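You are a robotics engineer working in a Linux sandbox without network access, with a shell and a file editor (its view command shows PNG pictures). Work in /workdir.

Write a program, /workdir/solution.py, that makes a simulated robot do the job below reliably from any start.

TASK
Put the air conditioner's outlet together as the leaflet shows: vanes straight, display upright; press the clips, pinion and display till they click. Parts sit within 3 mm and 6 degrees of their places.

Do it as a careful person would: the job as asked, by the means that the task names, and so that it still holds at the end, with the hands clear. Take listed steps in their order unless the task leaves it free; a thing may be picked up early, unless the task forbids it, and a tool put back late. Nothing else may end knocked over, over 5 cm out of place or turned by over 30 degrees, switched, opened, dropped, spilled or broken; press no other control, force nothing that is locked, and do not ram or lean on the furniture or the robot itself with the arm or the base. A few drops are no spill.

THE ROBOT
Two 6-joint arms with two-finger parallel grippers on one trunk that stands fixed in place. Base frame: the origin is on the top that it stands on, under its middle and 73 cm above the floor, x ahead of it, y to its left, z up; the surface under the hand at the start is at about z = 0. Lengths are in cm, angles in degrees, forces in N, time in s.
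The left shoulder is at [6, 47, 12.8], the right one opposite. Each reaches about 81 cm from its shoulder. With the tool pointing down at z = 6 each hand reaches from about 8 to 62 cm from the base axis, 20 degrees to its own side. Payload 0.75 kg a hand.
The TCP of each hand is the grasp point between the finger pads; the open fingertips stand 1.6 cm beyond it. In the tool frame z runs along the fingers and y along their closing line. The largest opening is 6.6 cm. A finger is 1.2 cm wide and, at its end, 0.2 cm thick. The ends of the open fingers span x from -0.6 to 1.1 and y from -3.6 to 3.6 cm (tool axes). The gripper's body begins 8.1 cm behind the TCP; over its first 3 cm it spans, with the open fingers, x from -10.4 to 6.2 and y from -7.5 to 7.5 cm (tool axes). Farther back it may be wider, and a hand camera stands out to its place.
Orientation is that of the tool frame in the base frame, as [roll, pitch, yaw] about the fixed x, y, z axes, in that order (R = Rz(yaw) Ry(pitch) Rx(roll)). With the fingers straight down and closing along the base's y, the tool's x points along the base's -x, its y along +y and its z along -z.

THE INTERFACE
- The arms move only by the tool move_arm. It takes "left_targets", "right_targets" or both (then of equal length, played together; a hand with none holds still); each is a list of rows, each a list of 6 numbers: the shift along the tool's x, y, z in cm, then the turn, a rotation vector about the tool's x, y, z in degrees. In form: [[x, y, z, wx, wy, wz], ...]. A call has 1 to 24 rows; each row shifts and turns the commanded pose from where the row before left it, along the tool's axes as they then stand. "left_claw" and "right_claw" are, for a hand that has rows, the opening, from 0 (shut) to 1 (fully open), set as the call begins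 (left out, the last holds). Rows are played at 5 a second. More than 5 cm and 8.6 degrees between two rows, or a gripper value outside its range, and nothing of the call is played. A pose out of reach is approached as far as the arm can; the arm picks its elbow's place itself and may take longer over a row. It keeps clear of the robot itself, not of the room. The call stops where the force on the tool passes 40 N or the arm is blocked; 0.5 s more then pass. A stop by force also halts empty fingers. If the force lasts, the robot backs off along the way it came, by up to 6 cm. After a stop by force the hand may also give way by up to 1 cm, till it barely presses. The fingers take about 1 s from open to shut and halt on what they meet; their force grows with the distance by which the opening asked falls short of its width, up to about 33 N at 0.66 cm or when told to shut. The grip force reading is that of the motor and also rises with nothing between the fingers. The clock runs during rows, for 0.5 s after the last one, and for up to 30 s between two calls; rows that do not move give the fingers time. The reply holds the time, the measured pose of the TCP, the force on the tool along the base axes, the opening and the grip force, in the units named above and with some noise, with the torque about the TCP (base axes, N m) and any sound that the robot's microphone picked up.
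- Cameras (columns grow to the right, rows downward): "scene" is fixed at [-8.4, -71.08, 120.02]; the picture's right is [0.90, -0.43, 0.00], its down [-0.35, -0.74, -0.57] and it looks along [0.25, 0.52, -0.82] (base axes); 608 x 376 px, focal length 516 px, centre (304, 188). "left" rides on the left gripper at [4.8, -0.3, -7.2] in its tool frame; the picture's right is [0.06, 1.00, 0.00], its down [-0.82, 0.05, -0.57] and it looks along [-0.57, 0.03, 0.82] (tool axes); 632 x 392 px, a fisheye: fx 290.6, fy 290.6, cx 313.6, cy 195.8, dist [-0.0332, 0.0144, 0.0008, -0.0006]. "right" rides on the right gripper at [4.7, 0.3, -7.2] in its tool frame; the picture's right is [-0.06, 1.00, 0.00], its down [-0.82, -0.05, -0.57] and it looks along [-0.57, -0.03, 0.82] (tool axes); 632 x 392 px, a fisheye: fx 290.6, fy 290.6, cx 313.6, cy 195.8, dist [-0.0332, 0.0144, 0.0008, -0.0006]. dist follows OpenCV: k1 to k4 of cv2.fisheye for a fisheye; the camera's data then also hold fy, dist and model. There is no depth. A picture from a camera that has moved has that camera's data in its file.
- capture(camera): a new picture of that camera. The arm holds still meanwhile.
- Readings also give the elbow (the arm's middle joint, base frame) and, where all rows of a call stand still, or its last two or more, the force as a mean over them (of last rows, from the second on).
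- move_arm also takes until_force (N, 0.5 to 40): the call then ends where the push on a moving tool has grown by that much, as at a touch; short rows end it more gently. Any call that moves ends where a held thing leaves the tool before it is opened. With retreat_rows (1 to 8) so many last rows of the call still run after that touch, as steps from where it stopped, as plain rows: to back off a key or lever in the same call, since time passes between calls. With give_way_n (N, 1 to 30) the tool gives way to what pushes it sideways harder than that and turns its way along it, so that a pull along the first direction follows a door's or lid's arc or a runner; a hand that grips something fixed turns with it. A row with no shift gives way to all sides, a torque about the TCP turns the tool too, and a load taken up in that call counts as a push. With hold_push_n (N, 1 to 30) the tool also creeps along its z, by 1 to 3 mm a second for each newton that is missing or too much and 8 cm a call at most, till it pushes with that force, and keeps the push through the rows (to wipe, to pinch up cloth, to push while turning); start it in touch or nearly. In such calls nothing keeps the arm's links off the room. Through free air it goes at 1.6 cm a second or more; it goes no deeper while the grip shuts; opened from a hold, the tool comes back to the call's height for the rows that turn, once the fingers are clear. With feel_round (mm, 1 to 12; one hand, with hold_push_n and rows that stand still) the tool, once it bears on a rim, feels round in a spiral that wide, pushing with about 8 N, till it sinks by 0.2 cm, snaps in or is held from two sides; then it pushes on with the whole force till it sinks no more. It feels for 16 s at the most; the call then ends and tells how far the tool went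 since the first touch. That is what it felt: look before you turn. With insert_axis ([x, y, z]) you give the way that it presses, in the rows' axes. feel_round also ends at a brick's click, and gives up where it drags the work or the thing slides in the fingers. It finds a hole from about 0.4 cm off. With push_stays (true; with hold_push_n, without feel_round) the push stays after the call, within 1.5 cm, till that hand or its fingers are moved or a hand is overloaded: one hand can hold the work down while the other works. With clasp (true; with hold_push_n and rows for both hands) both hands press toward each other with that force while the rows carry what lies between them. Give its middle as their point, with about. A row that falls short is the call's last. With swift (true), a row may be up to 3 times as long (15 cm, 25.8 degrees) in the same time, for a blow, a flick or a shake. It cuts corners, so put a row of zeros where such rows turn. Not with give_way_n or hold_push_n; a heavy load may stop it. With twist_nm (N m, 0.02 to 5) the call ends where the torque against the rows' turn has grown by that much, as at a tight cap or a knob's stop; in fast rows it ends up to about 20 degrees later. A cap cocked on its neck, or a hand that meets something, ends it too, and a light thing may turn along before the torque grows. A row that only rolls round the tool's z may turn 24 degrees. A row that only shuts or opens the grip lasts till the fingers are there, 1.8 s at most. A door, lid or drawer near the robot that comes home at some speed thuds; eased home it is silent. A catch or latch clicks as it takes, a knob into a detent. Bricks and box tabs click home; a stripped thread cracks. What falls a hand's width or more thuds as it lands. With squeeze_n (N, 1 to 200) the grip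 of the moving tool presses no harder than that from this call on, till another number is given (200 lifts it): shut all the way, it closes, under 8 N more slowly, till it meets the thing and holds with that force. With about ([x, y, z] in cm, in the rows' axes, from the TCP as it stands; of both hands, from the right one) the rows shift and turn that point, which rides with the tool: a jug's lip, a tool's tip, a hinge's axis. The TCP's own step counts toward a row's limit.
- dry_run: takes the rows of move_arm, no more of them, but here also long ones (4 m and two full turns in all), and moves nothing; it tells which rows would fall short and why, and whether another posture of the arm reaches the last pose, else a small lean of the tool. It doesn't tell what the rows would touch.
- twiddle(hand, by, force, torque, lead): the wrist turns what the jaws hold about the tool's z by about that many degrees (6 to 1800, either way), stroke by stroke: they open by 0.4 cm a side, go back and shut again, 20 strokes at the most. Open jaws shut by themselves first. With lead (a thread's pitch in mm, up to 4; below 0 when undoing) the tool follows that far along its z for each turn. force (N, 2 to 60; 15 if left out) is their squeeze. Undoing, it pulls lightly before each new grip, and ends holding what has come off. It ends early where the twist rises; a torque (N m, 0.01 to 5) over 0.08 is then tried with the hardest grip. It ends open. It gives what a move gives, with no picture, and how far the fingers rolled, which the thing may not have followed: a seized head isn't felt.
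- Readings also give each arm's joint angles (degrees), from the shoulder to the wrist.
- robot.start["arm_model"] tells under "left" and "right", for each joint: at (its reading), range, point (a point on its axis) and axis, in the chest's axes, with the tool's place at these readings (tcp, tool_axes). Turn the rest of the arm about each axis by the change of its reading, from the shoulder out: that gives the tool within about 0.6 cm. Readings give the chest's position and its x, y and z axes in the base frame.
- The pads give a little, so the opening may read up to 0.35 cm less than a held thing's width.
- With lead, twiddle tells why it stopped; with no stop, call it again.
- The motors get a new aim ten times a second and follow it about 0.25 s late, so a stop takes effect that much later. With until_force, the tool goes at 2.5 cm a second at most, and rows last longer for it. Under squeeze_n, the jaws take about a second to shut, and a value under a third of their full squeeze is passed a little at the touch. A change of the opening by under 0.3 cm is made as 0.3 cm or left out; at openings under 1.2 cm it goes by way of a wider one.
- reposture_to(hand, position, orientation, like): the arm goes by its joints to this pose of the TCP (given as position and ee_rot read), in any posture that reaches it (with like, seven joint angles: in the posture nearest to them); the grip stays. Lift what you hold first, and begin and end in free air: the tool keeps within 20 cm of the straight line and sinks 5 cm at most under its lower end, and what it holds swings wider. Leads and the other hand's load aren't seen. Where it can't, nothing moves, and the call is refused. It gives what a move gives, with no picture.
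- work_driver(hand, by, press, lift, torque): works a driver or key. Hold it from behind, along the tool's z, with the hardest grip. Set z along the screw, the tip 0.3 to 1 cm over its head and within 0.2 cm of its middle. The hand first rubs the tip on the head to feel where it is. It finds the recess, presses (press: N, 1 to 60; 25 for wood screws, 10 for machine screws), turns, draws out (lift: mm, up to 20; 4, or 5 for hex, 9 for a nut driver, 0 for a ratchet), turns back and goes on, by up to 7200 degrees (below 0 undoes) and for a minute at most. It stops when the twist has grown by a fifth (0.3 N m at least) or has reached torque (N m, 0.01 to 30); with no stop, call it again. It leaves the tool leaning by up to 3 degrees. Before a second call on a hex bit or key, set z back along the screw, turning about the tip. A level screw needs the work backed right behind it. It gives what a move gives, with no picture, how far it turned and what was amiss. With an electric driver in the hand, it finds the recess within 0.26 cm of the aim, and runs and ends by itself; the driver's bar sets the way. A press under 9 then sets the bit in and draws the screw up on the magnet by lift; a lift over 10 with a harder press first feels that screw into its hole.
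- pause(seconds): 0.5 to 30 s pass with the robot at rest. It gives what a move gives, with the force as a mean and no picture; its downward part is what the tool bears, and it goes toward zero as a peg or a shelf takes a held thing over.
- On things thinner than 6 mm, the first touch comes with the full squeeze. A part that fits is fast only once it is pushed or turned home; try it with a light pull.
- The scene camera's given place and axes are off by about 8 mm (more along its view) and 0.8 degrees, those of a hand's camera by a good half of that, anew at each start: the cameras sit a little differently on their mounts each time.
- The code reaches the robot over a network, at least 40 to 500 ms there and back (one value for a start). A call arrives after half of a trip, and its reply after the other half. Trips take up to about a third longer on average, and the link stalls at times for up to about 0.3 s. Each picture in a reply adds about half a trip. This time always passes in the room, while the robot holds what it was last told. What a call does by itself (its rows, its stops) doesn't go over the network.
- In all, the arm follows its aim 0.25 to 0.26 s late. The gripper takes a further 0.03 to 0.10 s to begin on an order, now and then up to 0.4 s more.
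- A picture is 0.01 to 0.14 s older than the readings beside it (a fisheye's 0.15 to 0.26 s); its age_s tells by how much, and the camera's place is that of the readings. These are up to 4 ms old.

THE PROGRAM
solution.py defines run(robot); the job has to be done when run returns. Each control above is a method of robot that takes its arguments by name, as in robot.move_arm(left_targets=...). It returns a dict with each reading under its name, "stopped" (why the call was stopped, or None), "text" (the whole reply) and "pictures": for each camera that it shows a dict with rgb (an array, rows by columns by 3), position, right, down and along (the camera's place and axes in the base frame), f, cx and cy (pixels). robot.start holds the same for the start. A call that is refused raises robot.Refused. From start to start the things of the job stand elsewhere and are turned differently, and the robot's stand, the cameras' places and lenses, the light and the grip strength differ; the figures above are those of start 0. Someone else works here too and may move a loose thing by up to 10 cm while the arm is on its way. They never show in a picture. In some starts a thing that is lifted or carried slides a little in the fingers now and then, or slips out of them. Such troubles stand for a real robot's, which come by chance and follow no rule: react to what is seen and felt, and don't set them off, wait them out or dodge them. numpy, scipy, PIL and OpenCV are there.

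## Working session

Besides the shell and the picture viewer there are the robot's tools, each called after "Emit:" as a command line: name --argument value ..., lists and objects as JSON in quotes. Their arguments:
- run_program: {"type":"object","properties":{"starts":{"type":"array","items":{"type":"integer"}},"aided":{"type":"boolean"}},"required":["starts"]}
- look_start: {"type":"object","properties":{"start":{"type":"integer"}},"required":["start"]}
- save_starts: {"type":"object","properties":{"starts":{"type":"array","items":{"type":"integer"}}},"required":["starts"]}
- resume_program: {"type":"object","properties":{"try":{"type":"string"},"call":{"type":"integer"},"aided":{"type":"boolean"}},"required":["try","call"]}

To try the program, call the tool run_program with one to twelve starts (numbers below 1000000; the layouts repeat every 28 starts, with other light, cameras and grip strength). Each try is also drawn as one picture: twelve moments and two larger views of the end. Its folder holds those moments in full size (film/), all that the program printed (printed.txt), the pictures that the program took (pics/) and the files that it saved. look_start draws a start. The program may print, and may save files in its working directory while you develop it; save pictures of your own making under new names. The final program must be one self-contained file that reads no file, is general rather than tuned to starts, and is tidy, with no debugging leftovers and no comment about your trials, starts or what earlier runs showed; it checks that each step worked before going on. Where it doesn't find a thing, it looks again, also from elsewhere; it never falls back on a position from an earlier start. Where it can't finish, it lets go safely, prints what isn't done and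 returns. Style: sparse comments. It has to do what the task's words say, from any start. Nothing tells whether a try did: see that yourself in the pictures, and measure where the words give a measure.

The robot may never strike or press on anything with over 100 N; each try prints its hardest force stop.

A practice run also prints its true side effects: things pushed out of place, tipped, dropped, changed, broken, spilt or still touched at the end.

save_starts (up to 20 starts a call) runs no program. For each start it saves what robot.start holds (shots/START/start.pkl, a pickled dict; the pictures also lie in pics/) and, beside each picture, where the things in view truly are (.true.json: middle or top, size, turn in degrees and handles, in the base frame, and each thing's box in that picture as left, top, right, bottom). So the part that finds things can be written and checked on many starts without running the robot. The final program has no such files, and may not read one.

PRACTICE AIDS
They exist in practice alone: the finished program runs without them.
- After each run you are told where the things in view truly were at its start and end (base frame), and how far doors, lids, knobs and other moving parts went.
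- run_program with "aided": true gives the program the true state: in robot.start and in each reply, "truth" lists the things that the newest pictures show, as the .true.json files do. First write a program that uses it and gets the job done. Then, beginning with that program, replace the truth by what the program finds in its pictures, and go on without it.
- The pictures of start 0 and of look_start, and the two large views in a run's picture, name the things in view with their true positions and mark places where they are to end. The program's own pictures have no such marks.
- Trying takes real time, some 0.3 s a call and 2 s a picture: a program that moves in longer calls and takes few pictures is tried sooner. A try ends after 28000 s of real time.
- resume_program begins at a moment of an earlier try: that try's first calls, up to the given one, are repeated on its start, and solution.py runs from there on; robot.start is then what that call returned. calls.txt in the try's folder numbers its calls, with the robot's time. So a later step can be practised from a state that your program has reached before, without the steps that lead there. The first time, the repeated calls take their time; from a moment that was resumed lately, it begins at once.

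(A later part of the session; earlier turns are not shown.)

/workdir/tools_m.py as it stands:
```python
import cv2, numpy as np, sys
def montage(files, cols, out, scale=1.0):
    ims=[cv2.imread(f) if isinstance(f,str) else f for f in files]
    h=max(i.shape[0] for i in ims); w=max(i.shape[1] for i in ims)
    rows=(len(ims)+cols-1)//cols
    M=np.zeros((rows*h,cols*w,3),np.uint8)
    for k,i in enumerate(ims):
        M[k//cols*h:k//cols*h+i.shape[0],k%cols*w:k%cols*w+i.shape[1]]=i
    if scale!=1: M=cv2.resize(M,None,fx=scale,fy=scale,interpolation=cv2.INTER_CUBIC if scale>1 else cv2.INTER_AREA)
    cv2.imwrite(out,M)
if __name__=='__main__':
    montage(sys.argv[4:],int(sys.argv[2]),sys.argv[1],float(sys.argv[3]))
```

```bash
cd /workdir && cat debug.py slips.py dev.py build.py
```

```text
import pickle,time,traceback,os,sys,builtins
np.set_printoptions(suppress=True,precision=2,linewidth=200)
NAMES={id(globals()[n]):n for n in 'HOUSING VANE BAR FLAP CLIP MOTOR PINION DISPLAY BAR_REST TRAY'.split()}
DBG=dict(n=-1,calls=0,views=[],bench=None,log=open('log.txt','w'),t=0,steps=[])
def log(*a): DBG['log'].write(' '.join(str(x) for x in a)+'\n'); DBG['log'].flush()
def print(*a):
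    log('##',*a); builtins.print(*a)
    if a[0]=='Stopped:': log(traceback.format_exc())
def lean_of(T): return round(float(np.degrees(np.arctan2(-T[2, 0], -T[2, 2])))), round(float(np.degrees(np.arcsin(np.clip(abs(T[2, 1]), 0, 1)))))
def _cap(self,f=Arm.capture):
    v=f(self); DBG['n']+=1; DBG['calls']+=1; v.number=DBG['n']; v.side=self.side; v.width=self.width; v.fits=[]
    DBG['views'].append(dict(n=v.number,call=DBG['calls'],side=v.side,width=v.width,view=v,fits=v.fits,tag='',pic=dict(rgb=cv2.imencode('.jpg',v.rgb,[1,97,cv2.IMWRITE_JPEG_SAMPLING_FACTOR,cv2.IMWRITE_JPEG_SAMPLING_FACTOR_444])[1],f=v.focal[0],fy=v.focal[1],cx=v.centre[0],cy=v.centre[1],dist=v.dist,model='fisheye')))
    for l in DBG['views'][:-1]: _close(l)
    return v
def _close(l):
    if 'view' in l:
        v=l.pop('view'); l['pose']=v.pose; l['tool']=v.pose@inv(getattr(DBG['bench'],v.side).mount); b=DBG['bench']
        l['parts']=[p.pose for p in b.parts]
Arm.capture=_cap
def _init(self,robot,f=Bench.__init__): DBG['bench']=self; f(self,robot)
Bench.__init__=_init
def fit(view,bodies,about,cov,*a,f=fit,**k):
    r=f(view,bodies,about,cov,*a,**k); n=NAMES.get(id(bodies[0].shape),'F')
    view.fits.append((n,inv(view.pose)@r[0]@bodies[0].pose,r[1])); return r
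def _look(self,arm,f=Bench.look):
    before=arm.predict(arm.q); v=f(self,arm)
    if v.fits:
        n,T,s=v.fits[0]; p=apply(arm.pose,PAD)
        log('[%d %s c%d H %.2f d%s]'%(v.number,arm.side[0],DBG['calls'],s,10*gap(before,arm.pose,p)[:3]))
    else: log('[%d %s c%d]'%(v.number,arm.side[0],DBG['calls']))
    return v
Bench.look=_look
def _read(self,reply,f=Arm.read):
    f(self,reply); DBG['calls']+=1; DBG['t']=reply.get('clock',0)
    DBG.setdefault('reads',[]).append((self.side,self.q,getattr(self,'aim',self.q),self.force,self.moment,self.pose,DBG['calls']))
    t=reply.get('text','') if reply is not self.robot.start else ''
    extra=[l for l in t.split('\n') if l and ('short' in l or not l.startswith(('left','right','chest','clock')))]
    if reply.get('stopped') or (extra and (extra!=DBG.get('extra') or 'heard' in t)): log('   REPLY',self.side,reply.get('stopped'),extra)
    DBG['extra']=extra
Arm.read=_read
def _check(self,shape,pose,*a,f=Finder.check,**k):
    s=f(self,shape,pose,*a,**k)
    if DBG.get('checks'): log('     check',NAMES.get(id(shape)),'%.2f sup %.2f shown %.2f'%(s.merit,self.view.fits[-1][2],s.shown),gap(pose,s.pose,s.middle),s.middle)
    return s
Finder.check=_check
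def _track(self,arm,view,part,*a,f=Scout.track,**k):
    DBG['checks']=True; r=f(self,arm,view,part,*a,**k); DBG['checks']=False; return r
Scout.track=_track
def _grip(self,arm,f=Handler.match_grip):
    g=arm.grip; n=len(DBG['views'])
    r=(0,0)
    try: r=f(self,arm); return r
    finally: log('     grip %.2f of'%r[1],' '.join('%.2f'%x[2] for x in DBG['views'][n]['fits'] if x[0]!='HOUSING'),gap(g,arm.grip,PAD),'w %.2f'%arm.width)
Handler.match_grip=_grip
def _shift(self,v,about,free=False,f=Arm.shift):
    p=apply(inv(self.pose),about); r=f(self,v,about,free); v=np.array(v,float); T=DBG.get('goal'); m=None
    if T is not None:
        m=gap(T,self.pose,apply(T,p)); R=turn(Z,self.bearing(about))[:3,:3]; m[:3]=m[:3]@R*10; v[:3]=v[:3]@R*10
        DBG['steps'].append((DBG.get('steer'),self.side,v,m,self.force,self.push))
        log('        cmd %5.1f %5.1f %5.1f | off %5.1f %5.1f %5.1f  %5.1f %5.1f %5.1f | F %5.1f %5.1f %5.1f b %.1f push %.1f'%(*v[:3],*m,*(self.force@R),self.burden,self.push))
    return r
Arm.shift=_shift
def _steer(self,T,point=PAD,step=.2,gain=.7,push=None,f=Arm.steer):
    DBG['goal']=T; DBG['steer']=DBG.get('steer',0)+1; m=gap(T,self.pose,apply(T,point)); m[:3]=m[:3]@turn(Z,self.bearing(T[:3,3]))[:3,:3]*10
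    log('      steer step',step,'push',push,'from',m.round(1)); return f(self,T,point,step,gain,push)
Arm.steer=_steer
def _ft(self,view,f=Scout.follow_tray):
    T=self.tray.pose; r=f(self,view); log('     tray %.2f'%view.fits[-1][2],gap(T,self.tray.pose,self.tray.middle)); return r
Scout.follow_tray=_ft
def _plan(self,part,seat,aside=False,f=Planner.plan):
    s=f(self,part,seat,aside)
    if s is None: log('NO PLAN',seat.name,part.middle); return s
    log('PLAN %s t%.0f c%d %s from %s lean %s w %.2f -> %s lean %s slop %.0f up %.0f %s'%(seat.name,DBG['t'],DBG['calls'],s.arm.side,part.middle.round(1),lean_of(part.pose@s.grasp),s.width,s.end[:3,3].round(1),lean_of(s.end@s.grasp),norm(gap(s.end,s.place.pose)[3:]),angle(s.place.pose[:3,2],Z),'SEAT' if s.final else 'peg' if s.place.guided else ''))
    return s
Planner.plan=_plan
def _err(self,part,seat,f=Fitter.error):
    r=f(self,part,seat); log('ERROR',seat.name,r); return r
Fitter.error=_err
def _fing(self,opening,*a,f=Arm.set_fingers,**k):
    z=self.pose; f(self,opening,*a,**k); log('     fingers %.2f -> %.2f f %.0f moved'%(opening,self.width,self.reply[self.side+'_gripper_force']),(10*gap(z,self.pose)[:3]).round(1))
Arm.set_fingers=_fing
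for _c,_n in ((Handler,'let_go'),(Handler,'insert'),(Handler,'set_down'),(Arm,'press'),(Arm,'feel_round'),(Handler,'shed'),(Handler,'take_stock'),(Fitter,'review'),(Scout,'seek'),(Scout,'find_tray'),(Scout,'inspect'),(Arm,'rise')):
    def _w(self,*a,f=getattr(_c,_n),n=_n,**k): log('   >',n); return f(self,*a,**k)
    setattr(_c,_n,_w)
def dump():
    b=DBG['bench']
    for l in DBG['views']: _close(l)
    pickle.dump(dict(H=b.housing.pose,views=DBG['views'],steps=DBG['steps'],reads=DBG['reads'],tints={a.side:np.median(a.tints,0) for a in b.arms if a.tints},parts=[(p.kind.name,p.pose) for p in b.parts],fixtures=[(NAMES.get(id(f.shape)),f.pose) for f in b.fixtures],leaflet=b.leaflet.pose),open('log.pkl','wb'))
    import resource; print('MB %d cpu %.0f calls %d pics %d clock %.0f'%(resource.getrusage(0).ru_maxrss/1024,time.process_time(),DBG['calls'],len(DBG['views']),DBG['t']))
def run(robot,f=run):
    try: f(robot)
    except Exception: log(traceback.format_exc()); print(traceback.format_exc()[-250:])
    finally: dump()

def _allowed(self,arm,path,f=Bench.allowed):
    r=f(self,arm,path)
    if not r: log('     not allowed',arm.side,arm.predict(path[-1])[:3,3].round(1))
    return r
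Bench.allowed=_allowed
# start is told apart by its readings; plan: (kind name, nth carry of that kind, fraction of the way)
_seed=None
def _follow(self,arm,path,f=Bench.follow):
    global _seed
    if _seed is None:
        r=np.random.default_rng(int(abs(self.robot.start['left_position'][0]*1e4+self.robot.start['right_position'][1]*1e2)))
        kinds=['vane','link bar','flap','clip','motor','pinion','display']; n=dict(vane=8,clip=3); n['link bar']=2
        _seed={k:[int(r.integers(n.get(k,1))),r.uniform(.05,1)] for k in r.choice(kinds,3,replace=False,p=[.25,.15,.1,.14,.12,.12,.12])}
        log('SLIPS',_seed)
    if arm.held and path is not None and arm.held.kind.name in _seed and not arm.empty:
        s=_seed[arm.held.kind.name]; s[0]-=1
        if s[0]==-1:
            i=max(1,int(len(path)*s[1])); f(self,arm,path[:i]); print('DROP',arm.held.kind.name,(arm.pose@arm.grip)[:3,3].round(1),'t%.0f'%DBG['t'])
            arm.set_fingers(min(arm.width+1.5,6.6)); self.robot.pause(seconds=1); arm.set_fingers(0); path=path[i:] or path[-1:]
    return f(self,arm,path)
Bench.follow=_follow
import glob,pickle,sys,json,os,time
sys.path.insert(0,"/workdir")
for _f in sorted(glob.glob('/workdir/src/[a-y]_*.py')): exec(compile(open(_f).read(),_f,'exec'))
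from tools_m import montage
np.set_printoptions(suppress=True,precision=2,linewidth=170)
def draw(view,bodies,others=(),box_=None,s=2,g=.7,label='',col=True):
    im=(255*(view.rgb[:,:,::-1]/255.)**g).astype(np.uint8)
    x0,y0,x1,y1=box_ or (0,0,im.shape[1],im.shape[0])
    im=cv2.copyMakeBorder(im,200,200,200,200,0)[y0+200:y1+200,x0+200:x1+200]
    im=cv2.resize(im,None,fx=s,fy=s,interpolation=cv2.INTER_CUBIC)
    if bodies:
        o=Outline(view,bodies,others,limit=9999)
        if len(o):
            off,q=o.candidates(2); ok=((q>.25)&(abs(off)<1.2)).any(1)
            for p,k in zip(o.pixels,ok):
                u=((p-(x0,y0)+.5)*s-.5).round().astype(int)
                if 0<=u[0]<im.shape[1]-1 and 0<=u[1]<im.shape[0]-1: im[u[1]:u[1]+1+(s>2.5),u[0]:u[0]+1+(s>2.5)]=(0,255,0) if k else (0,0,255)
    cv2.putText(im,str(label),(4,16),0,.55,(0,255,255),2)
    return im
def around(view,P,r):
    u=view.project(P).round().astype(int); u=np.clip(u,0,view.size); return (u[0]-r,u[1]-r,u[0]+r,u[1]+r)
def reading(r,h):
    T=move(r[h+'_position']); T[:3,:3]=Rotation.from_euler('xyz',r[h+'_ee_rot'],degrees=True).as_matrix(); return T
def bundle(make,par,free,items,rounds=(4,3,2.5,2.5),sig=.15,verbose=True,spacing=.12):
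    """items: dicts view, poses (list), others, cov (prior on each item's common motion), about. Refines par & poses."""
    par=dict(par); p0=np.array([par[k] for k in free]); n=len(free)
    for it in items: it.setdefault('v',np.zeros(6))
    for span in rounds:
        S=Shape(make(par),spacing); dP=[]
        for k in free:
            q=dict(par); q[k]+=1e-3; dP.append((Shape(make(q),spacing,S.counts).points-S.points)/1e-3)
        dP=np.array(dP); data=[]
        for it in items:
            bs=[Body(S,T) for T in it['poses']]; o=Outline(it['view'],bs,it.get('others',()))
            if len(o)<20: data.append(None); continue
            J=o.sensitivity(it['about']); Rs=np.array([T[:3,:3] for T in it['poses']])[o.owner]
            Jp=np.einsum('ni,nij,knj->nk',J[:,:3],Rs,dP[:,o.index]); data.append((o,o.candidates(span),J,Jp))
        x=np.zeros(n+6*len(items)); cur=np.array([par[k] for k in free])
        for sg in np.linspace(span*.6,span*.3,5):
            H=np.zeros((len(x),len(x))); b=np.zeros(len(x)); H[:n,:n]=np.eye(n)/sig**2; b[:n]=-(cur+x[:n]-p0)/sig**2
            for i,(it,d) in enumerate(zip(items,data)):
                sl=np.r_[n+6*i:n+6*i+6]; pr=np.linalg.inv(it['cov']); H[np.ix_(sl,sl)]+=pr; b[sl]-=pr@(it['v']+x[sl])
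                if d is None: continue
                o,f,J,Jp=d; idx=np.r_[:n,sl]; A=np.hstack([Jp,J]); m,w=o.match(f,A@x[idx],sg); w=w*.4
                H[np.ix_(idx,idx)]+=(A.T*w)@A; b[idx]+=A.T@(w*m)
            x+=np.linalg.solve(H,b)
        for k,d in zip(free,x): par[k]+=d
        for i,it in enumerate(items):
            v=x[n+6*i:n+6*i+6]; D=nudge(v,it['about']); it['poses']=[D@T for T in it['poses']]; it['v']=it['v']+v
    sd=np.sqrt(np.diag(np.linalg.inv(H)))[:n]
    S=Shape(make(par),spacing)
    if verbose:
        print(' '.join('%s=%.3f(%d)'%(k,par[k],1000*e) for k,e in zip(free,sd)))
        print('support',np.array([Outline(it['view'],[Body(S,T) for T in it['poses']],it.get('others',())).support() for it in items]))
    return par,S
def bundle2(make,par,free,groups,rounds=(4,3,2.5,2.5),sig=.15,spacing=.12):
    """groups: dict(views=[(view,arg)], pose, cov, about); make(par,arg) -> solids."""
    par=dict(par); p0=np.array([par[k] for k in free]); n=len(free)
    for g in groups: g.setdefault('v',np.zeros(6))
    for span in rounds:
        cache={}; data=[]
        for i,g in enumerate(groups):
            for v,arg in g['views']:
                if arg not in cache:
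                    S=Shape(make(par,arg),spacing); cache[arg]=S,np.array([(Shape(make({**par,k:par[k]+1e-3},arg),spacing,S.counts).points-S.points)/1e-3 for k in free])
                S,dP=cache[arg]; o=Outline(v,[Body(S,g['pose'])],g.get('others',()))
                if 'keep' in g:
                    k=g['keep'](S.points[o.index])
                    for a in ('points','normals','pixels','contrast','strength','owner','index','weight'): setattr(o,a,getattr(o,a)[k])
                if len(o)<20: continue
                J=o.sensitivity(g['about']); data.append((i,o,o.candidates(span),np.hstack([np.einsum('ni,ij,knj->nk',J[:,:3],g['pose'][:3,:3],dP[:,o.index]),J])))
        x=np.zeros(n+6*len(groups)); cur=np.array([par[k] for k in free])
        for sg in np.linspace(span*.6,span*.3,5):
            H=np.zeros((len(x),len(x))); b=np.zeros(len(x)); H[:n,:n]=np.eye(n)/sig**2; b[:n]=-(cur+x[:n]-p0)/sig**2
            for i,g in enumerate(groups):
                sl=np.r_[n+6*i:n+6*i+6]; pr=np.linalg.inv(g['cov']); H[np.ix_(sl,sl)]+=pr; b[sl]-=pr@(g['v']+x[sl])
            for i,o,f,A in data:
                idx=np.r_[:n,n+6*i:n+6*i+6]; m,w=o.match(f,A@x[idx],sg); w=w*.4
                H[np.ix_(idx,idx)]+=(A.T*w)@A; b[idx]+=A.T@(w*m)
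            x+=np.linalg.solve(H,b)
        for k,d in zip(free,x): par[k]+=d
        for i,g in enumerate(groups):
            v=x[n+6*i:n+6*i+6]; g['pose']=nudge(v,g['about'])@g['pose']; g['v']=g['v']+v
    sd=np.sqrt(np.diag(np.linalg.inv(H)))[:n]
    print(' '.join('%s=%.3f(%d)'%(k,par[k],1000*e) for k,e in zip(free,sd)))
    print('support',np.array([o.support() for i,o,f,A in data]))
    return par
def load_views(run):
    d=pickle.load(open(f'/workdir/runs/{run}/log.pkl','rb')); out=[]
    for l in d['views']:
        if run<'017' and 0: l['pose']=move(0,0,.3)@l['pose']; l['tool']=move(0,0,.3)@l['tool']
        v=View(dict(l['pic'],rgb=cv2.imdecode(l['pic']['rgb'],1)),l['pose']); v.covers=hand(l['tool'],l['width'])[:1]; v.side=l['side']; v.tool=l['tool']; v.tag=l['tag']; out.append(v)
    return d['H'],out
def truth(start):
    out={}
    for c in ('scene','left','right'):
        for t in json.load(open(f'/workdir/shots/{start%28}/pics/000_{c}.true.json'))['things']: out[t['name'],tuple(t['centre'])]=t
    return list(out.values())
def tri(*obs):
    A=np.zeros((3,3)); b=np.zeros(3)
    for v,p in obs:
        d=v.rays(np.array(p,float)); M=np.eye(3)-np.outer(d,d); A+=M; b+=M@v.eye
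    return np.linalg.solve(A,b)
def scene(start):
    return View(pickle.load(open(f'/workdir/shots/{start}/start.pkl','rb'))['pictures']['scene'])
def plot(series,w=460,h=300,title=''):
    im=np.full((h,w,3),255,np.uint8); al=np.concatenate([np.ravel(s) for s in series]); lo,hi=al.min(),al.max()+1e-9
    step=10**np.floor(np.log10(hi-lo)-.3)
    for t in np.arange(np.ceil(lo/step),hi/step)*step:
        y=int(h-10-(t-lo)/(hi-lo)*(h-30)); cv2.line(im,(0,y),(w,y),(225,225,225)); cv2.putText(im,'%g'%round(t,4),(0,y),0,.35,(90,90,90))
    for s,c in zip(series,[(0,0,0),(0,0,220),(220,0,0),(0,150,0),(200,0,200),(0,150,200)]):
        p=np.c_[np.linspace(35,w-5,len(s)),h-10-(np.array(s)-lo)/(hi-lo)*(h-30)].astype(int); cv2.polylines(im,[p],False,c,1,cv2.LINE_AA)
        for u in p: cv2.circle(im,tuple(u),2,c,-1)
    cv2.putText(im,title,(60,14),0,.5,(0,0,0)); return im
SH=dict(HOUSING=HOUSING,VANE=VANE,BAR=BAR,FLAP=FLAP,CLIP=CLIP,MOTOR=MOTOR,PINION=PINION,DISPLAY=DISPLAY,FULL_TRAY=TRAY,BAR_REST=BAR_REST,TRAY=TRAY)
def getview(d,n):
    l=d['views'][n]; v=View(dict(l['pic'],rgb=cv2.imdecode(l['pic']['rgb'],1)),l['pose']); v.covers=hand(l['tool'],l['width'])[:1]; v.side=l['side']; v.tool=l['tool']; v.fits=l['fits']; return v
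def loadrun(run): return pickle.load(open(f'/workdir/runs/{run}/log.pkl','rb'))
def show(run,ns,r=90,s=2.5,cols=4,k=None,full=False,out='tmp/m.png'):
    d=loadrun(run); ims=[]
    for n in ns:
        v=getview(d,n); fs=[f for f in v.fits if f[0] not in('HOUSING','F','TRAY')]
        f=(fs[k] if k is not None else max(fs,key=lambda f:f[2])) if fs else None
        b=[Body(SH[f[0]],v.pose@f[1])] if f else []
        ims.append(draw(v,b,v.covers,None if full or not b else around(v,b[0].middle,r),s=s,label='%d %s'%(n,'%s %.2f'%(f[0],f[2]) if f else '')))
    montage(ims,cols,out)
class Fake:
    def __init__(s,st): s.start=pickle.load(open(f'/workdir/shots/{st%28}/start.pkl','rb'))
    def dry_run(s,**k): return dict(text='')
def bench(run,n=None):
    """The state of a run at its picture n (or at its end)."""
    d=loadrun(run); b=Fitter(Fake(int(run.split('start')[1]))); b.housing=Body(HOUSING,d['H']); b.leaflet.pose=d['leaflet']
    for p,T in zip(b.parts,[T for _,T in d['parts']] if n is None else d['views'][n]['parts']): p.pose=T
    b.fixtures+=[Body(SH[k],T) for k,T in d['fixtures'][3:] if k=='BAR_REST']; b.flap_rest.pose=next((T for k,T in d['fixtures'][3:] if k not in SH),b.flap_rest.pose); b.tray.pose=next((T for k,T in d['fixtures'] if k=='TRAY'),AWAY)
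    for a in b.arms:
        a.tints=[d['tints'][a.side]]
        l=[l for l in d['views'][:None if n is None else n+1] if l['side']==a.side][-1]; a.q=a.solve(l['tool']); a.pose=a.predict(a.q); a.width=l['width']; a.mount=inv(l['tool'])@l['pose']
    return b,d
import glob,sys
src=''.join(open(f).read() for f in sorted(glob.glob('/workdir/src/[a-y]_*.py')))
for extra in sys.argv[1:]: src+='\n\n'+open(extra).read()
open('/workdir/solution.py','w').write(src)
```

```bash
cd /workdir && cat src/e_arm.py
```

```text
# ---------------------------------------------------------------- one arm

STILL = [0.0] * 6
BASE_POSTS = np.array([(3.45, 2.5), (3.45, -2.5), (-2.1, 3.95), (-2.1, -3.95)])
FINGER_MARKS = Shape(fingers_shape(.02).solids, 2.5).points
PALM_MARKS = np.array([*product((-1.3, 1.3), (-7.7, 7.7), [-8.1]), (-11.2, -2.3, -9.7), (-11.2, 2.3, -9.7), (6.2, 0, -8.4)])


def facing(yaw, lean=0.0):
    """Fingers down, then tipped by `lean` toward the heading `yaw`; the camera rides on the near side."""
    return turn(Z, yaw) @ turn(Y, 180 - lean)


def opened(points, opening):
    """Points of the shut fingers, for one opening or for each of many."""
    return points + np.asarray(opening)[..., None, None] / 2 * np.sign(points) * Y


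class Trouble(Exception):
    """A step has failed. `blame` is what it costs to try it the same way again."""

    def __init__(self, text, blame=3):
        super().__init__(text)
        self.blame = blame


class Arm:
    """An arm with soft joints. `pose` is where the tool truly is, as far as the pictures have told."""

    OPEN = 6.6

    def __init__(self, robot, side):
        self.robot, self.side = robot, side
        model = robot.start['arm_model'][side]
        points = np.array(model['point'])
        self.sign = np.sign(model['axis'][0][2])
        self.shoulder = points[1] + robot.start['chest position']
        self.upper, self.fore = norm(points[3] - points[1]), norm(points[5] - points[3])
        self.hand = norm(model['tcp'] - points[5])
        self.crook = angle(points[3] - points[1], Z) * np.sign(
            np.cross(Z, points[3] - points[1]) @ model['axis'][1]) - model['at'][1]
        self.limits = np.delete(np.array(model['range'], float), 2, 0)
        self.fixes, self.offsets, self.learnt = [], np.zeros(6), None
        self.held, self.grip, self.support, self.tints = None, None, None, []
        self.drags, self.clicks = [6.0], 0
        self.read(robot.start)
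        self.aim = self.q + self.slack(self.q).mean(0)
        self.mount = inv(self.chain(self.q)[0]) @ camera_pose(robot.start['pictures'][side])

    # kinematics

    def chain(self, q):
        """The tool's pose for joint angles q, and a point and an axis for each joint."""
        s, c = self.sign, np.radians(self.crook)
        links = [(Z * s, (0, 0, 0)), (Y, (self.upper * np.sin(c), 0, self.upper * np.cos(c))), (Y, (0, 0, 0)),
                 (Z * s, (0, 0, self.fore)), (Y, (0, 0, 0)), (Z * s, (0, 0, self.hand))]
        turns = Rotation.from_rotvec([axis * a for (axis, _), a in zip(links, q)], degrees=True).as_matrix()
        R, p, joints = np.eye(3), self.shoulder, []
        for (axis, link), step in zip(links, turns):
            joints.append((p, R @ axis))
            R = R @ step
            p = p + R @ link
        T = move(p)
        T[:3, :3] = R
        return T, np.array(joints)

    def solve(self, T):
        """Joint angles for a pose, or for each of a stack of poses."""
        x, y, z = (T[..., :3, 3] - self.hand * T[..., :3, 2] - self.shoulder).T
        r, bearing = np.hypot(x, y), heading((x, y))
        far = np.clip(np.hypot(r, z), 8, self.upper + self.fore - .01)
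        lean = np.arctan2(r, z) - np.arccos(np.minimum((self.upper ** 2 + far ** 2 - self.fore ** 2) / (2 * self.upper * far), 1))
        fore = np.degrees(np.arctan2(r - self.upper * np.sin(lean), z - self.upper * np.cos(lean)))
        M = (Rotation.from_euler('ZY', np.transpose([bearing, fore]), degrees=True).inv().as_matrix() @ T[..., :3, :3]).T
        lift = np.degrees(lean) - self.crook
        return np.transpose([self.sign * bearing, lift, fore - lift, self.sign * heading(M[2]),
                             np.degrees(np.arccos(np.clip(M[2, 2], -1, 1))), self.sign * heading((-M[0, 2], M[1, 2]))])

    def jacobian(self, q, about):
        joints = self.chain(q)[1]
        return np.vstack([np.radians(np.cross(joints[:, 1], about - joints[:, 0])).T, joints[:, 1].T])

    # what the readings miss: joint offsets, sag, a base offset and a smooth remainder

    DEVIATION = np.array([2, 1.2, 1.2, 2.5, 2, 2.5] + [.6] * 4 + [1.2, 1.2, .1] + [.05] * 3 + [.3] * 3)
    REMAINDER = np.diag([.08] * 3 + [.2] * 3) ** 2

    def features(self, q):
        T, joints = self.chain(q + self.offsets)
        J = self.jacobian(q + self.offsets, T[:3, 3])
        lever = np.cross(T[:3, 3] - 11 * T[:3, 2] - joints[1:5, 0], -Z)
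        sag = (lever * joints[1:5, 1]).sum(1) / (50, 30, 9, 9)
        return T, np.hstack([J, J[:, 1:5] * sag, np.eye(6)[:, :3], np.kron(np.eye(2), T[:3, :3])]) * self.DEVIATION

    def likeness(self, q):
        return np.exp(-((np.array([fix[0] for fix in self.fixes]) - q) ** 2).sum(1) / (2 * 25 ** 2))

    def learn(self, pose, cov):
        """Takes in that the tool is now at `pose`."""
        noise = cov + np.diag([.012] * 3 + [.04] * 3) ** 2
        apart = [fix for fix in self.fixes if abs(fix[0] - self.q).max() > 2.5]
        self.fixes = apart[:6] + apart[6:][-34:] + [(self.q, pose, noise)]
        self.digest()

    def digest(self):
        for _ in range(2 if len(self.fixes) < 8 else 1):
            if self.learnt:
                self.offsets = self.learnt[3][:6]
            poses, A = zip(*(self.features(fix[0]) for fix in self.fixes))
            A = np.vstack(A)
            y = np.concatenate([gap(T, fix[1]) for T, fix in zip(poses, self.fixes)])
            y += A[:, :6] @ (self.offsets / self.DEVIATION[:6])
            K = A @ A.T + np.kron([self.likeness(fix[0]) for fix in self.fixes], self.REMAINDER)
            K = np.linalg.inv(K + block_diag(*[fix[2] for fix in self.fixes]))
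            self.learnt = A, K, K @ y, A.T @ K @ y * self.DEVIATION
        self.pose = self.predict(self.q)

    def predict(self, q, doubt=False):
        T, a = self.features(q)
        cov = a @ a.T + self.REMAINDER
        if self.learnt:
            A, K, weights, _ = self.learnt
            k = a @ A.T + np.kron(self.likeness(q), self.REMAINDER)
            T = nudge(k @ weights - a[:, :6] @ (self.offsets / self.DEVIATION[:6]), T[:3, 3]) @ T
            cov = cov - k @ K @ k.T
        return cov if doubt else T

    def joints_for(self, T):
        q = self.solve(T) - self.offsets
        for _ in range(2):
            q = self.solve(T @ inv(self.predict(q)) @ self.chain(q)[0])
        return q

    def in_range(self, q, margin=0):
        lo = np.maximum(self.limits[:, 0] + 5, (-180, -180, 30, -110, 18, -180))
        hi = np.minimum(self.limits[:, 1] - 5, (180, 180, 165, 110, 180, 180))
        return ((q > lo + margin) & (q < hi - margin)).all(-1)

    def strain(self, poses, opening):
        """How awkward it is to come down to each of these poses."""
        q, above = (self.solve(move(rise * Z) @ poses) - self.offsets for rise in (0, 5))
        reach, leeway = norm(poses[:, :2, 3] - self.shoulder[:2], axis=1), self.leeway(poses, opening)
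        cost = (q[:, 5] / 110) ** 2 + (q[:, 3] / 60) ** 2 + np.maximum(abs(q[:, 2] - 97) - 37, 0) / 6 + (reach / 58) ** 4
        cost += 5 * np.maximum(1.3 - leeway, 0) ** 2
        return np.where(self.in_range(q, 4) & self.in_range(above, 4) & (leeway > -.4), cost, np.inf)

    def leeway(self, poses, opening):
        """How far the hand is from the zone round its base that the robot, going by its readings, keeps it out of."""
        spots = np.reshape(poses, (-1, 4, 4))[:, :3, 3]
        spot = spots[norm(spots - self.shoulder, axis=1).argmin()]
        if norm((spot - self.shoulder)[:2]) > 30:
            return np.full(np.shape(poses)[:-2], 9.0)
        upright = move(spot) @ facing(self.bearing(spot))
        origin = self.shoulder * (1, 1, 0) - gap(upright, self.chain(self.joints_for(upright))[0], spot + 4 * Z)[:3]
        turns, places = np.swapaxes(poses[..., :3, :3], -1, -2), poses[..., None, :3, 3] - origin
        x, y, z = np.moveaxis(np.concatenate([opened(FINGER_MARKS, opening) @ turns, PALM_MARKS @ turns], -2) + places, -1, 0)
        beside, over = np.min([np.hypot(x - u, y - v) for u, v in BASE_POSTS], 0) - 5.35, z - 7.9
        return np.where(np.minimum(beside, over) > 0, np.hypot(beside, over), np.maximum(beside, over)).min(-1) - 1.8

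    def outward(self, T):
        return unit((T[:3, 3] - self.shoulder) * (1, 1, 0))

    def bearing(self, point):
        return heading(point[:2] - self.shoulder[:2])

    # moving

    def read(self, reply):
        self.reply = reply
        heard = ' '.join(line for line in reply.get('text', '').splitlines() if line.startswith('heard'))
        self.clicks += 'snap' in heard or 'click' in heard
        T = move(reply[self.side + '_position'])
        T[:3, :3] = Rotation.from_euler('xyz', reply[self.side + '_ee_rot'], degrees=True).as_matrix()
        q = np.delete(np.array(reply[self.side + '_joint angles'], float), 2)
        F = self.chain(q)[0]
        scale = np.repeat([.01, .06], 3)
        J = self.jacobian(q, F[:3, 3]) / scale[:, None]
        self.q = q + np.linalg.solve(J.T @ J + np.eye(6) / .06 ** 2, J.T @ (gap(F, T) / scale))
        self.pose = self.predict(self.q)
        self.width = reply[self.side + '_gripper_width']
        self.force = np.array(reply.get(self.side + '_mean force', reply[self.side + '_ft_force']), float)
        self.moment = np.array(reply[self.side + '_moment'], float)

    def slack(self, q):
        """How far each joint's aim lies from it while its angle shrinks, and while it grows."""
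        reach = self.upper * np.sin(np.radians(q[1] + self.crook)) + self.fore * np.sin(np.radians(q[1] + q[2]))
        return np.array([[-.08, -.038 * reach, -.66, -.08, -.1, -.05], [.08, -.007 * reach, 0, .08, .1, .05]])

    def rows(self, poses, pace=1.0):
        rows = []
        for A, B in zip(poses, poses[1:]):
            D = inv(A) @ B
            n = int(max(norm(D[:3, 3]) / 4.9, norm(rotvec(D)) / 8.5) / pace) + 1
            for i in range(n):
                shift = turn(rotvec(D), -i / n)[:3, :3] @ D[:3, 3] / n
                rows.append([float(v) for v in (*shift, *rotvec(D) / n)])
        return rows

    def send(self, rows, aim, free=True, **options):
        """Plays rows that end at the joint aims `aim`. Returns why they stopped, if they did."""
        for i in range(0, len(rows), 24):
            self.read(self.robot.move_arm(**{self.side + '_targets': rows[i:i + 24]}, **options))
            if self.reply['stopped']:
                self.aim = self.q
                return self.reply['stopped']
        self.aim = self.q + np.clip(aim - self.q, *self.slack(self.q) + [[-.3], [.3]]) if free else aim

    def play(self, path, pace=1.0, **options):
        """Follows a list of joint angles, taking up each joint's slack."""
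        aims, last = [self.aim], self.q
        lag = np.clip(self.aim - self.q, *self.slack(self.q))
        for q in path:
            lag = np.clip(lag + 8 * (q - last), *self.slack(q))
            aims.append(q + lag)
            last = q
        return self.send(self.rows([self.chain(q)[0] for q in aims], pace) + [STILL], aims[-1], **options)

    def line(self, T, step=1.0, start=None):
        """Joint angles along the straight way to T."""
        start = self.pose if start is None else start
        v = gap(start, T)
        n = int(max(norm(v[:3]) / step, norm(v[3:]) / (3 * step))) + 1
        return [self.joints_for(nudge(v * (i + 1) / n, start[:3, 3]) @ start) for i in range(n)]

    def shift(self, v, about, free=False):
        """Moves the aim, wherever it is, by the six numbers v."""
        aim = self.aim + self.joints_for(nudge(np.array(v, float), about) @ self.pose) - self.joints_for(self.pose)
        return self.send(self.rows([self.chain(q)[0] for q in (self.aim, aim)]) + [STILL] * 2, aim, free)

    @property
    def empty(self):
        return self.width < .06

    @property
    def barred(self):
        return "robot's body" in self.reply['text']

    @property
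    def burden(self):
        """The upward force on the tool that would account for the shoulder's torque."""
        origin, axis = self.chain(self.q)[1][1]
        lever = np.cross(axis, self.pose[:3, 3] - origin)
        return (lever @ self.force + 100 * axis @ self.moment) / lever[2]

    @property
    def push(self):
        return self.burden - np.percentile(self.drags[-60:], 70)

    def steer(self, T, point=PAD, step=.2, gain=.7, push=None):
        """Goes up or down to T in short steps, which the joints follow closely, each correcting the course.

        With `push` it ends where it is held back by that force. Returns the height that is left.
        """
        def miss():
            return gap(self.pose, T, apply(self.pose, point))

        way = np.sign(miss()[2])
        for _ in range(int(abs(miss()[2]) / step) + 10):
            v, before = miss(), self.q
            if way * v[2] < .04 or self.push > (push or 15):
                break
            v = np.r_[gain * v[:2], way * min(step, way * v[2] + .05), gain * v[3:]]
            if self.shift(v, apply(self.pose, point), not push) or self.barred:
                break
            if not push and ((self.q - before)[1:3] > (.15, .05)).all():
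                self.drags.append(self.burden)
        return -miss()[2]

    def relax(self):
        """Takes back the push on what the tool stands on."""
        for _ in range(4):
            if self.push > 1:
                self.shift([0, 0, (self.push + 2) / 25, 0, 0, 0], self.pose[:3, 3])

    def press(self, force, floor, heard):
        """Pushes down ever harder, up to `force` and no lower than `floor`, till more than `heard` clicks are counted."""
        for _ in range(30):
            if self.clicks > heard or self.force[2] > force or self.pose[2, 3] < floor[2, 3]:
                break
            if self.shift([0, 0, -.12, 0, 0, 0], self.pose[:3, 3]):
                break
        self.relax()

    def feel_round(self):
        """Lets the robot seek the hole in what it holds, from where that bears on a rim."""
        self.send([STILL] * 3, self.aim, hold_push_n=8, feel_round=2, insert_axis=(-self.pose[2, :3]).tolist())

    def rise(self, height):
        self.relax()
        return self.play(self.line(move(height * Z) @ self.pose, .5))

    def set_fingers(self, opening, squeeze=200):
        rows = [STILL] * int(3 + abs(opening - self.width) / 1.2)
        claw = float(np.clip(opening / self.OPEN, 0, 1))
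        self.send(rows, self.aim, False, squeeze_n=squeeze, **{self.side + '_claw': claw})

    def capture(self):
        self.read(self.robot.pause(seconds=.5))
        return View(self.robot.capture(camera=self.side)['pictures'][self.side], self.pose @ self.mount)
```

```bash
cd /workdir && cat src/a_geometry.py
```

```text
from collections import namedtuple
from contextlib import suppress
from functools import cached_property, lru_cache
from itertools import product

import cv2
import numpy as np
from scipy.linalg import block_diag
from scipy.spatial import ConvexHull
from scipy.spatial.transform import Rotation

X, Y, Z = np.eye(3)
norm = np.linalg.norm


# ---------------------------------------------------------------- poses (4 x 4, cm, degrees)

def move(x, y=None, z=None):
    T = np.eye(4)
    T[:3, 3] = x if y is None else (x, y, z)
    return T


def turn(axis, degrees, about=(0, 0, 0)):
    T = np.eye(4)
    T[:3, :3] = Rotation.from_rotvec(np.asarray(axis, float) * degrees, degrees=True).as_matrix()
    T[:3, 3] = about - T[:3, :3] @ about
    return T


def inv(T):
    out = np.eye(4)
    out[:3, :3] = T[:3, :3].T
    out[:3, 3] = -T[:3, :3].T @ T[:3, 3]
    return out


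def apply(T, points):
    return np.asarray(points, float) @ T[:3, :3].T + T[:3, 3]


def rotvec(R):
    return Rotation.from_matrix(R[:3, :3]).as_rotvec(degrees=True)


def nudge(v, about):
    """The motion that shifts the point `about` by v[:3] and turns round it by v[3:]."""
    return move(v[:3]) @ turn(v[3:], 1, np.asarray(about, float))


def nudges(v, about):
    out = np.tile(np.eye(4), (len(v), 1, 1))
    out[:, :3, :3] = Rotation.from_rotvec(v[:, 3:], degrees=True).as_matrix()
    out[:, :3, 3] = v[:, :3] + about - (out[:, :3, :3] @ np.asarray(about)[..., None])[..., 0]
    return out


def swivel(a, b):
    """The least turn that takes direction a to direction b."""
    axis = np.cross(a, b)
    return turn(unit(axis if norm(axis) > 1e-6 else np.cross(a, (.6, .8, 0) if abs(a[2]) > .1 else Z)), angle(a, b))


def gap(A, B, about=None):
    """The six numbers v for which nudge(v, about) @ A is B."""
    about = A[:3, 3] if about is None else about
    D = B @ inv(A)
    return np.r_[apply(D, about) - about, rotvec(D)]


def dot(a, b):
    return sum(a[..., i] * b[..., i] for i in range(a.shape[-1]))


def unit(v):
    v = np.asarray(v, float)
    return v / (norm(v, axis=-1, keepdims=True) + 1e-12)


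def wrap(degrees, period=360):
    return (degrees + period / 2) % period - period / 2


def heading(v):
    return np.degrees(np.arctan2(v[1], v[0]))


def flat(T):
    """The level pose on the table under T."""
    return move(*T[:2, 3], 0) @ turn(Z, heading(T[:3, 0]))


def angle(a, b):
    return np.degrees(np.arccos(np.clip(unit(a) @ unit(b), -1, 1)))


# ---------------------------------------------------------------- shapes made of convex solids

class Solid:
    """The convex hull of two matching rings of corners."""

    def __init__(self, ring0, ring1, colour, round_=False):
        a, b = np.asarray(ring0, float), np.asarray(ring1, float)
        n = len(a)
        self.corners = np.vstack([a, b])
        self.centre = (self.corners.min(0) + self.corners.max(0)) / 2
        self.radius = norm(self.corners - self.centre, axis=1).max()
        self.colour, self.round = np.asarray(colour, float), round_
        a2, b2 = np.roll(a, -1, 0), np.roll(b, -1, 0)
        normals = unit(np.vstack([np.cross(b2 - a, b - a2), np.cross(a, a2).sum(0), np.cross(b, b2).sum(0)]))
        anchors = np.vstack([(a + a2 + b + b2) / 4, a.mean(0), b.mean(0)])
        normals *= np.sign(((anchors - self.corners.mean(0)) * normals).sum(1))[:, None]
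        self.normals, self.offsets = normals, (normals * anchors).sum(1)
        self.edges = []
        for i in range(n):
            self.edges += [(a[i], a2[i], i, n, False), (b[i], b2[i], i, n + 1, False)]
            bend = angle(normals[i], normals[(i - 1) % n])
            self.edges.append((a[i], b[i], i, (i - 1) % n, round_ and bend < 50))

    def moved(self, T):
        return Solid(*np.split(apply(T, self.corners), 2), self.colour, self.round)

    def distance(self, points):
        return (self.normals @ points.T - self.offsets[:, None]).max(0)


def prism(outline, lo, hi, colour, axis=2, round_=False):
    outline = np.asarray(outline, float)
    return Solid(np.insert(outline, axis, lo, 1), np.insert(outline, axis, hi, 1), colour, round_)


def box(x0, x1, y0, y1, z0, z1, colour):
    return prism([(x0, y0), (x1, y0), (x1, y1), (x0, y1)], z0, z1, colour)


def rod(u, v, r0, lo, hi, colour, r1=None, axis=2, sides=16):
    t = np.arange(sides) * 2 * np.pi / sides
    ring = np.c_[np.cos(t), np.sin(t)] * (1 + 1.6 / sides ** 2)
    r1 = r0 if r1 is None else r1
    return Solid(np.insert((u, v) + r0 * ring, axis, lo, 1), np.insert((u, v) + r1 * ring, axis, hi, 1), colour, True)


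class Shape:
    def __init__(self, solids, spacing=0.12, counts=None, rough=0.0):
        self.solids, self.rough = solids, rough
        self.corners = np.vstack([s.corners for s in solids])
        self.lo, self.hi = self.corners.min(0), self.corners.max(0)
        self.centre, self.radius = (self.lo + self.hi) / 2, norm(self.hi - self.lo) / 2
        self.centres = np.array([s.centre for s in solids])
        self.radii = np.array([s.radius for s in solids])
        edges = [(a, b, s.normals[i], s.normals[j], soft) for s in solids for a, b, i, j, soft in s.edges]
        a, b, n1, n2, soft = (np.array(column) for column in zip(*edges))
        length = norm(b - a, axis=1)
        if counts is None:
            counts = np.maximum(1, np.round(np.minimum(length, 2 + (length - 2) / 3) / spacing)).astype(int)
        self.counts = counts
        e = np.repeat(np.arange(len(a)), counts)
        t = np.concatenate([(np.arange(c) + .5) / c for c in counts])
        self.points = a[e] + t[:, None] * (b - a)[e]
        self.tangents, self.n1, self.n2, self.soft = unit(b - a)[e], n1[e], n2[e], soft[e]
        self.outer = self.distance(self.points) > -.01

    def distance(self, points):
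        return np.min([s.distance(points) for s in self.solids], axis=0)

    @cached_property
    def skin(self):
        """Points spread over the surface, with their normals, their colours and the area each stands for."""
        rng, found = np.random.default_rng(0), []
        hulls = [ConvexHull(s.corners) for s in self.solids]
        shares = np.array([h.area for h in hulls]) ** .7
        for solid, hull, share in zip(self.solids, hulls, shares / shares.sum()):
            facets, n = hull.points[hull.simplices], int(900 * share) + 1
            areas = norm(np.cross(facets[:, 1] - facets[:, 0], facets[:, 2] - facets[:, 0]), axis=1)
            i = np.searchsorted(areas.cumsum() / areas.sum(), (np.arange(n) + .5) / n)
            points = (rng.dirichlet((1, 1, 1), n)[..., None] * facets[i]).sum(1)
            found.append(np.c_[points, hull.equations[i, :3], np.tile([*solid.colour, hull.area / n], (n, 1))])
        found = rng.permutation(np.vstack(found))
        found = found[self.distance(found[:, :3] + .005 * found[:, 3:6]) > 0]
        return found[:, :3], found[:, 3:6], found[:, 6:9], found[:, 9]

    @cached_property
    def stances(self):
        """The poses in which it can lie on a table, and how likely each is."""
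        volumes = [ConvexHull(s.corners).volume for s in self.solids]
        middle = np.average([s.corners.mean(0) for s in self.solids], 0, volumes)
        planes = ConvexHull(self.corners).equations
        poses, odds = [], []
        for plane in np.unique(planes.round(5), axis=0):
            height = -plane[:3] @ middle - plane[3]
            if (planes @ [*(middle + height * plane[:3]), 1]).max() < 1e-3:
                poses.append(move(0, 0, height) @ swivel(plane[:3], -Z) @ move(-middle))
                odds.append(ConvexHull(apply(poses[-1], self.corners)[self.corners @ plane[:3] + plane[3] > -.02, :2]).volume)
        return np.array(poses), np.sqrt(odds) / np.sqrt(odds).sum()


class Body:
    def __init__(self, shape, pose):
        self.shape, self.pose = shape, pose

    @property
    def middle(self):
        return apply(self.pose, self.shape.centre)

    def distance(self, points, reach=3.0):
        """Signed distance of points from the body, capped at `reach`."""
        local = apply(inv(self.pose), points)
        out = np.full(len(local), reach)
        near = np.flatnonzero(((local > self.shape.lo - reach) & (local < self.shape.hi + reach)).all(1))
        if len(near):
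            out[near] = np.minimum(reach, self.shape.distance(local[near]))
        return out


def clearance(ours, theirs, reach=2.0):
    """The least distance between two sets of bodies, capped at `reach`."""
    least = reach
    for a in ours:
        for b in theirs:
            if norm(a.middle - b.middle) < a.shape.radius + b.shape.radius + reach:
                for one, other in ((a, b), (b, a)):
                    least = min(least, one.distance(apply(other.pose, other.shape.points[::2]), reach).min())
    return least


def lowest(bodies):
    return min(apply(b.pose, b.shape.corners)[:, 2].min() for b in bodies)


def cast(origin, rays, bodies):
    """For each ray: how far it gets, the index of the body hit (-1: the table) and the colour seen."""
    depth = np.where(rays[:, 2] < -1e-3, -origin[2] / np.minimum(rays[:, 2], -1e-3), 1e3)
    which = np.full(len(rays), -1)
    colour = np.tile(TABLE, (len(rays), 1))
    for k, body in enumerate(bodies):
        shape, back = body.shape, inv(body.pose)
        o, d = apply(back, origin), rays @ back[:3, :3].T
        c = shape.centre - o
        near = np.flatnonzero(c @ c - np.maximum(d @ c, 0) ** 2 < shape.radius ** 2)
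        if not len(near):
            continue
        c = shape.centres - o
        close = c @ d[near].T > np.sqrt(np.maximum(dot(c, c) - shape.radii ** 2, 0))[:, None]
        close[dot(c, c) < shape.radii ** 2] = True
        for j in np.flatnonzero(close.any(1)):
            solid, i = shape.solids[j], near[close[j]]
            slope = solid.normals @ d[i].T + 1e-12
            t = (solid.offsets - solid.normals @ o)[:, None] / slope
            entry = np.where(slope < 0, t, -1e9)
            first = entry.max(0)
            hit = (first < np.where(slope > 0, t, 1e9).min(0)) & (first > 0) & (first < depth[i])
            i = i[hit]
            depth[i], which[i] = first[hit], k
            colour[i] = shaded(solid.colour, solid.normals @ body.pose[2, :3])[entry[:, hit].argmax(0)]
    return depth, which, colour


def shaded(colour, up):
    """Polished steel mirrors the table, except where it faces up."""
    mirrored = (colour == STEEL).all(-1) * np.clip((.6 - up) / .25, 0, 1)
    return (colour + mirrored[..., None] * (.65 * TABLE - colour)) * (.55 + .45 * np.maximum(up, -.4))[..., None]


TABLE, STEEL = np.array([105., 78, 60]), np.array([152., 147, 132])
```

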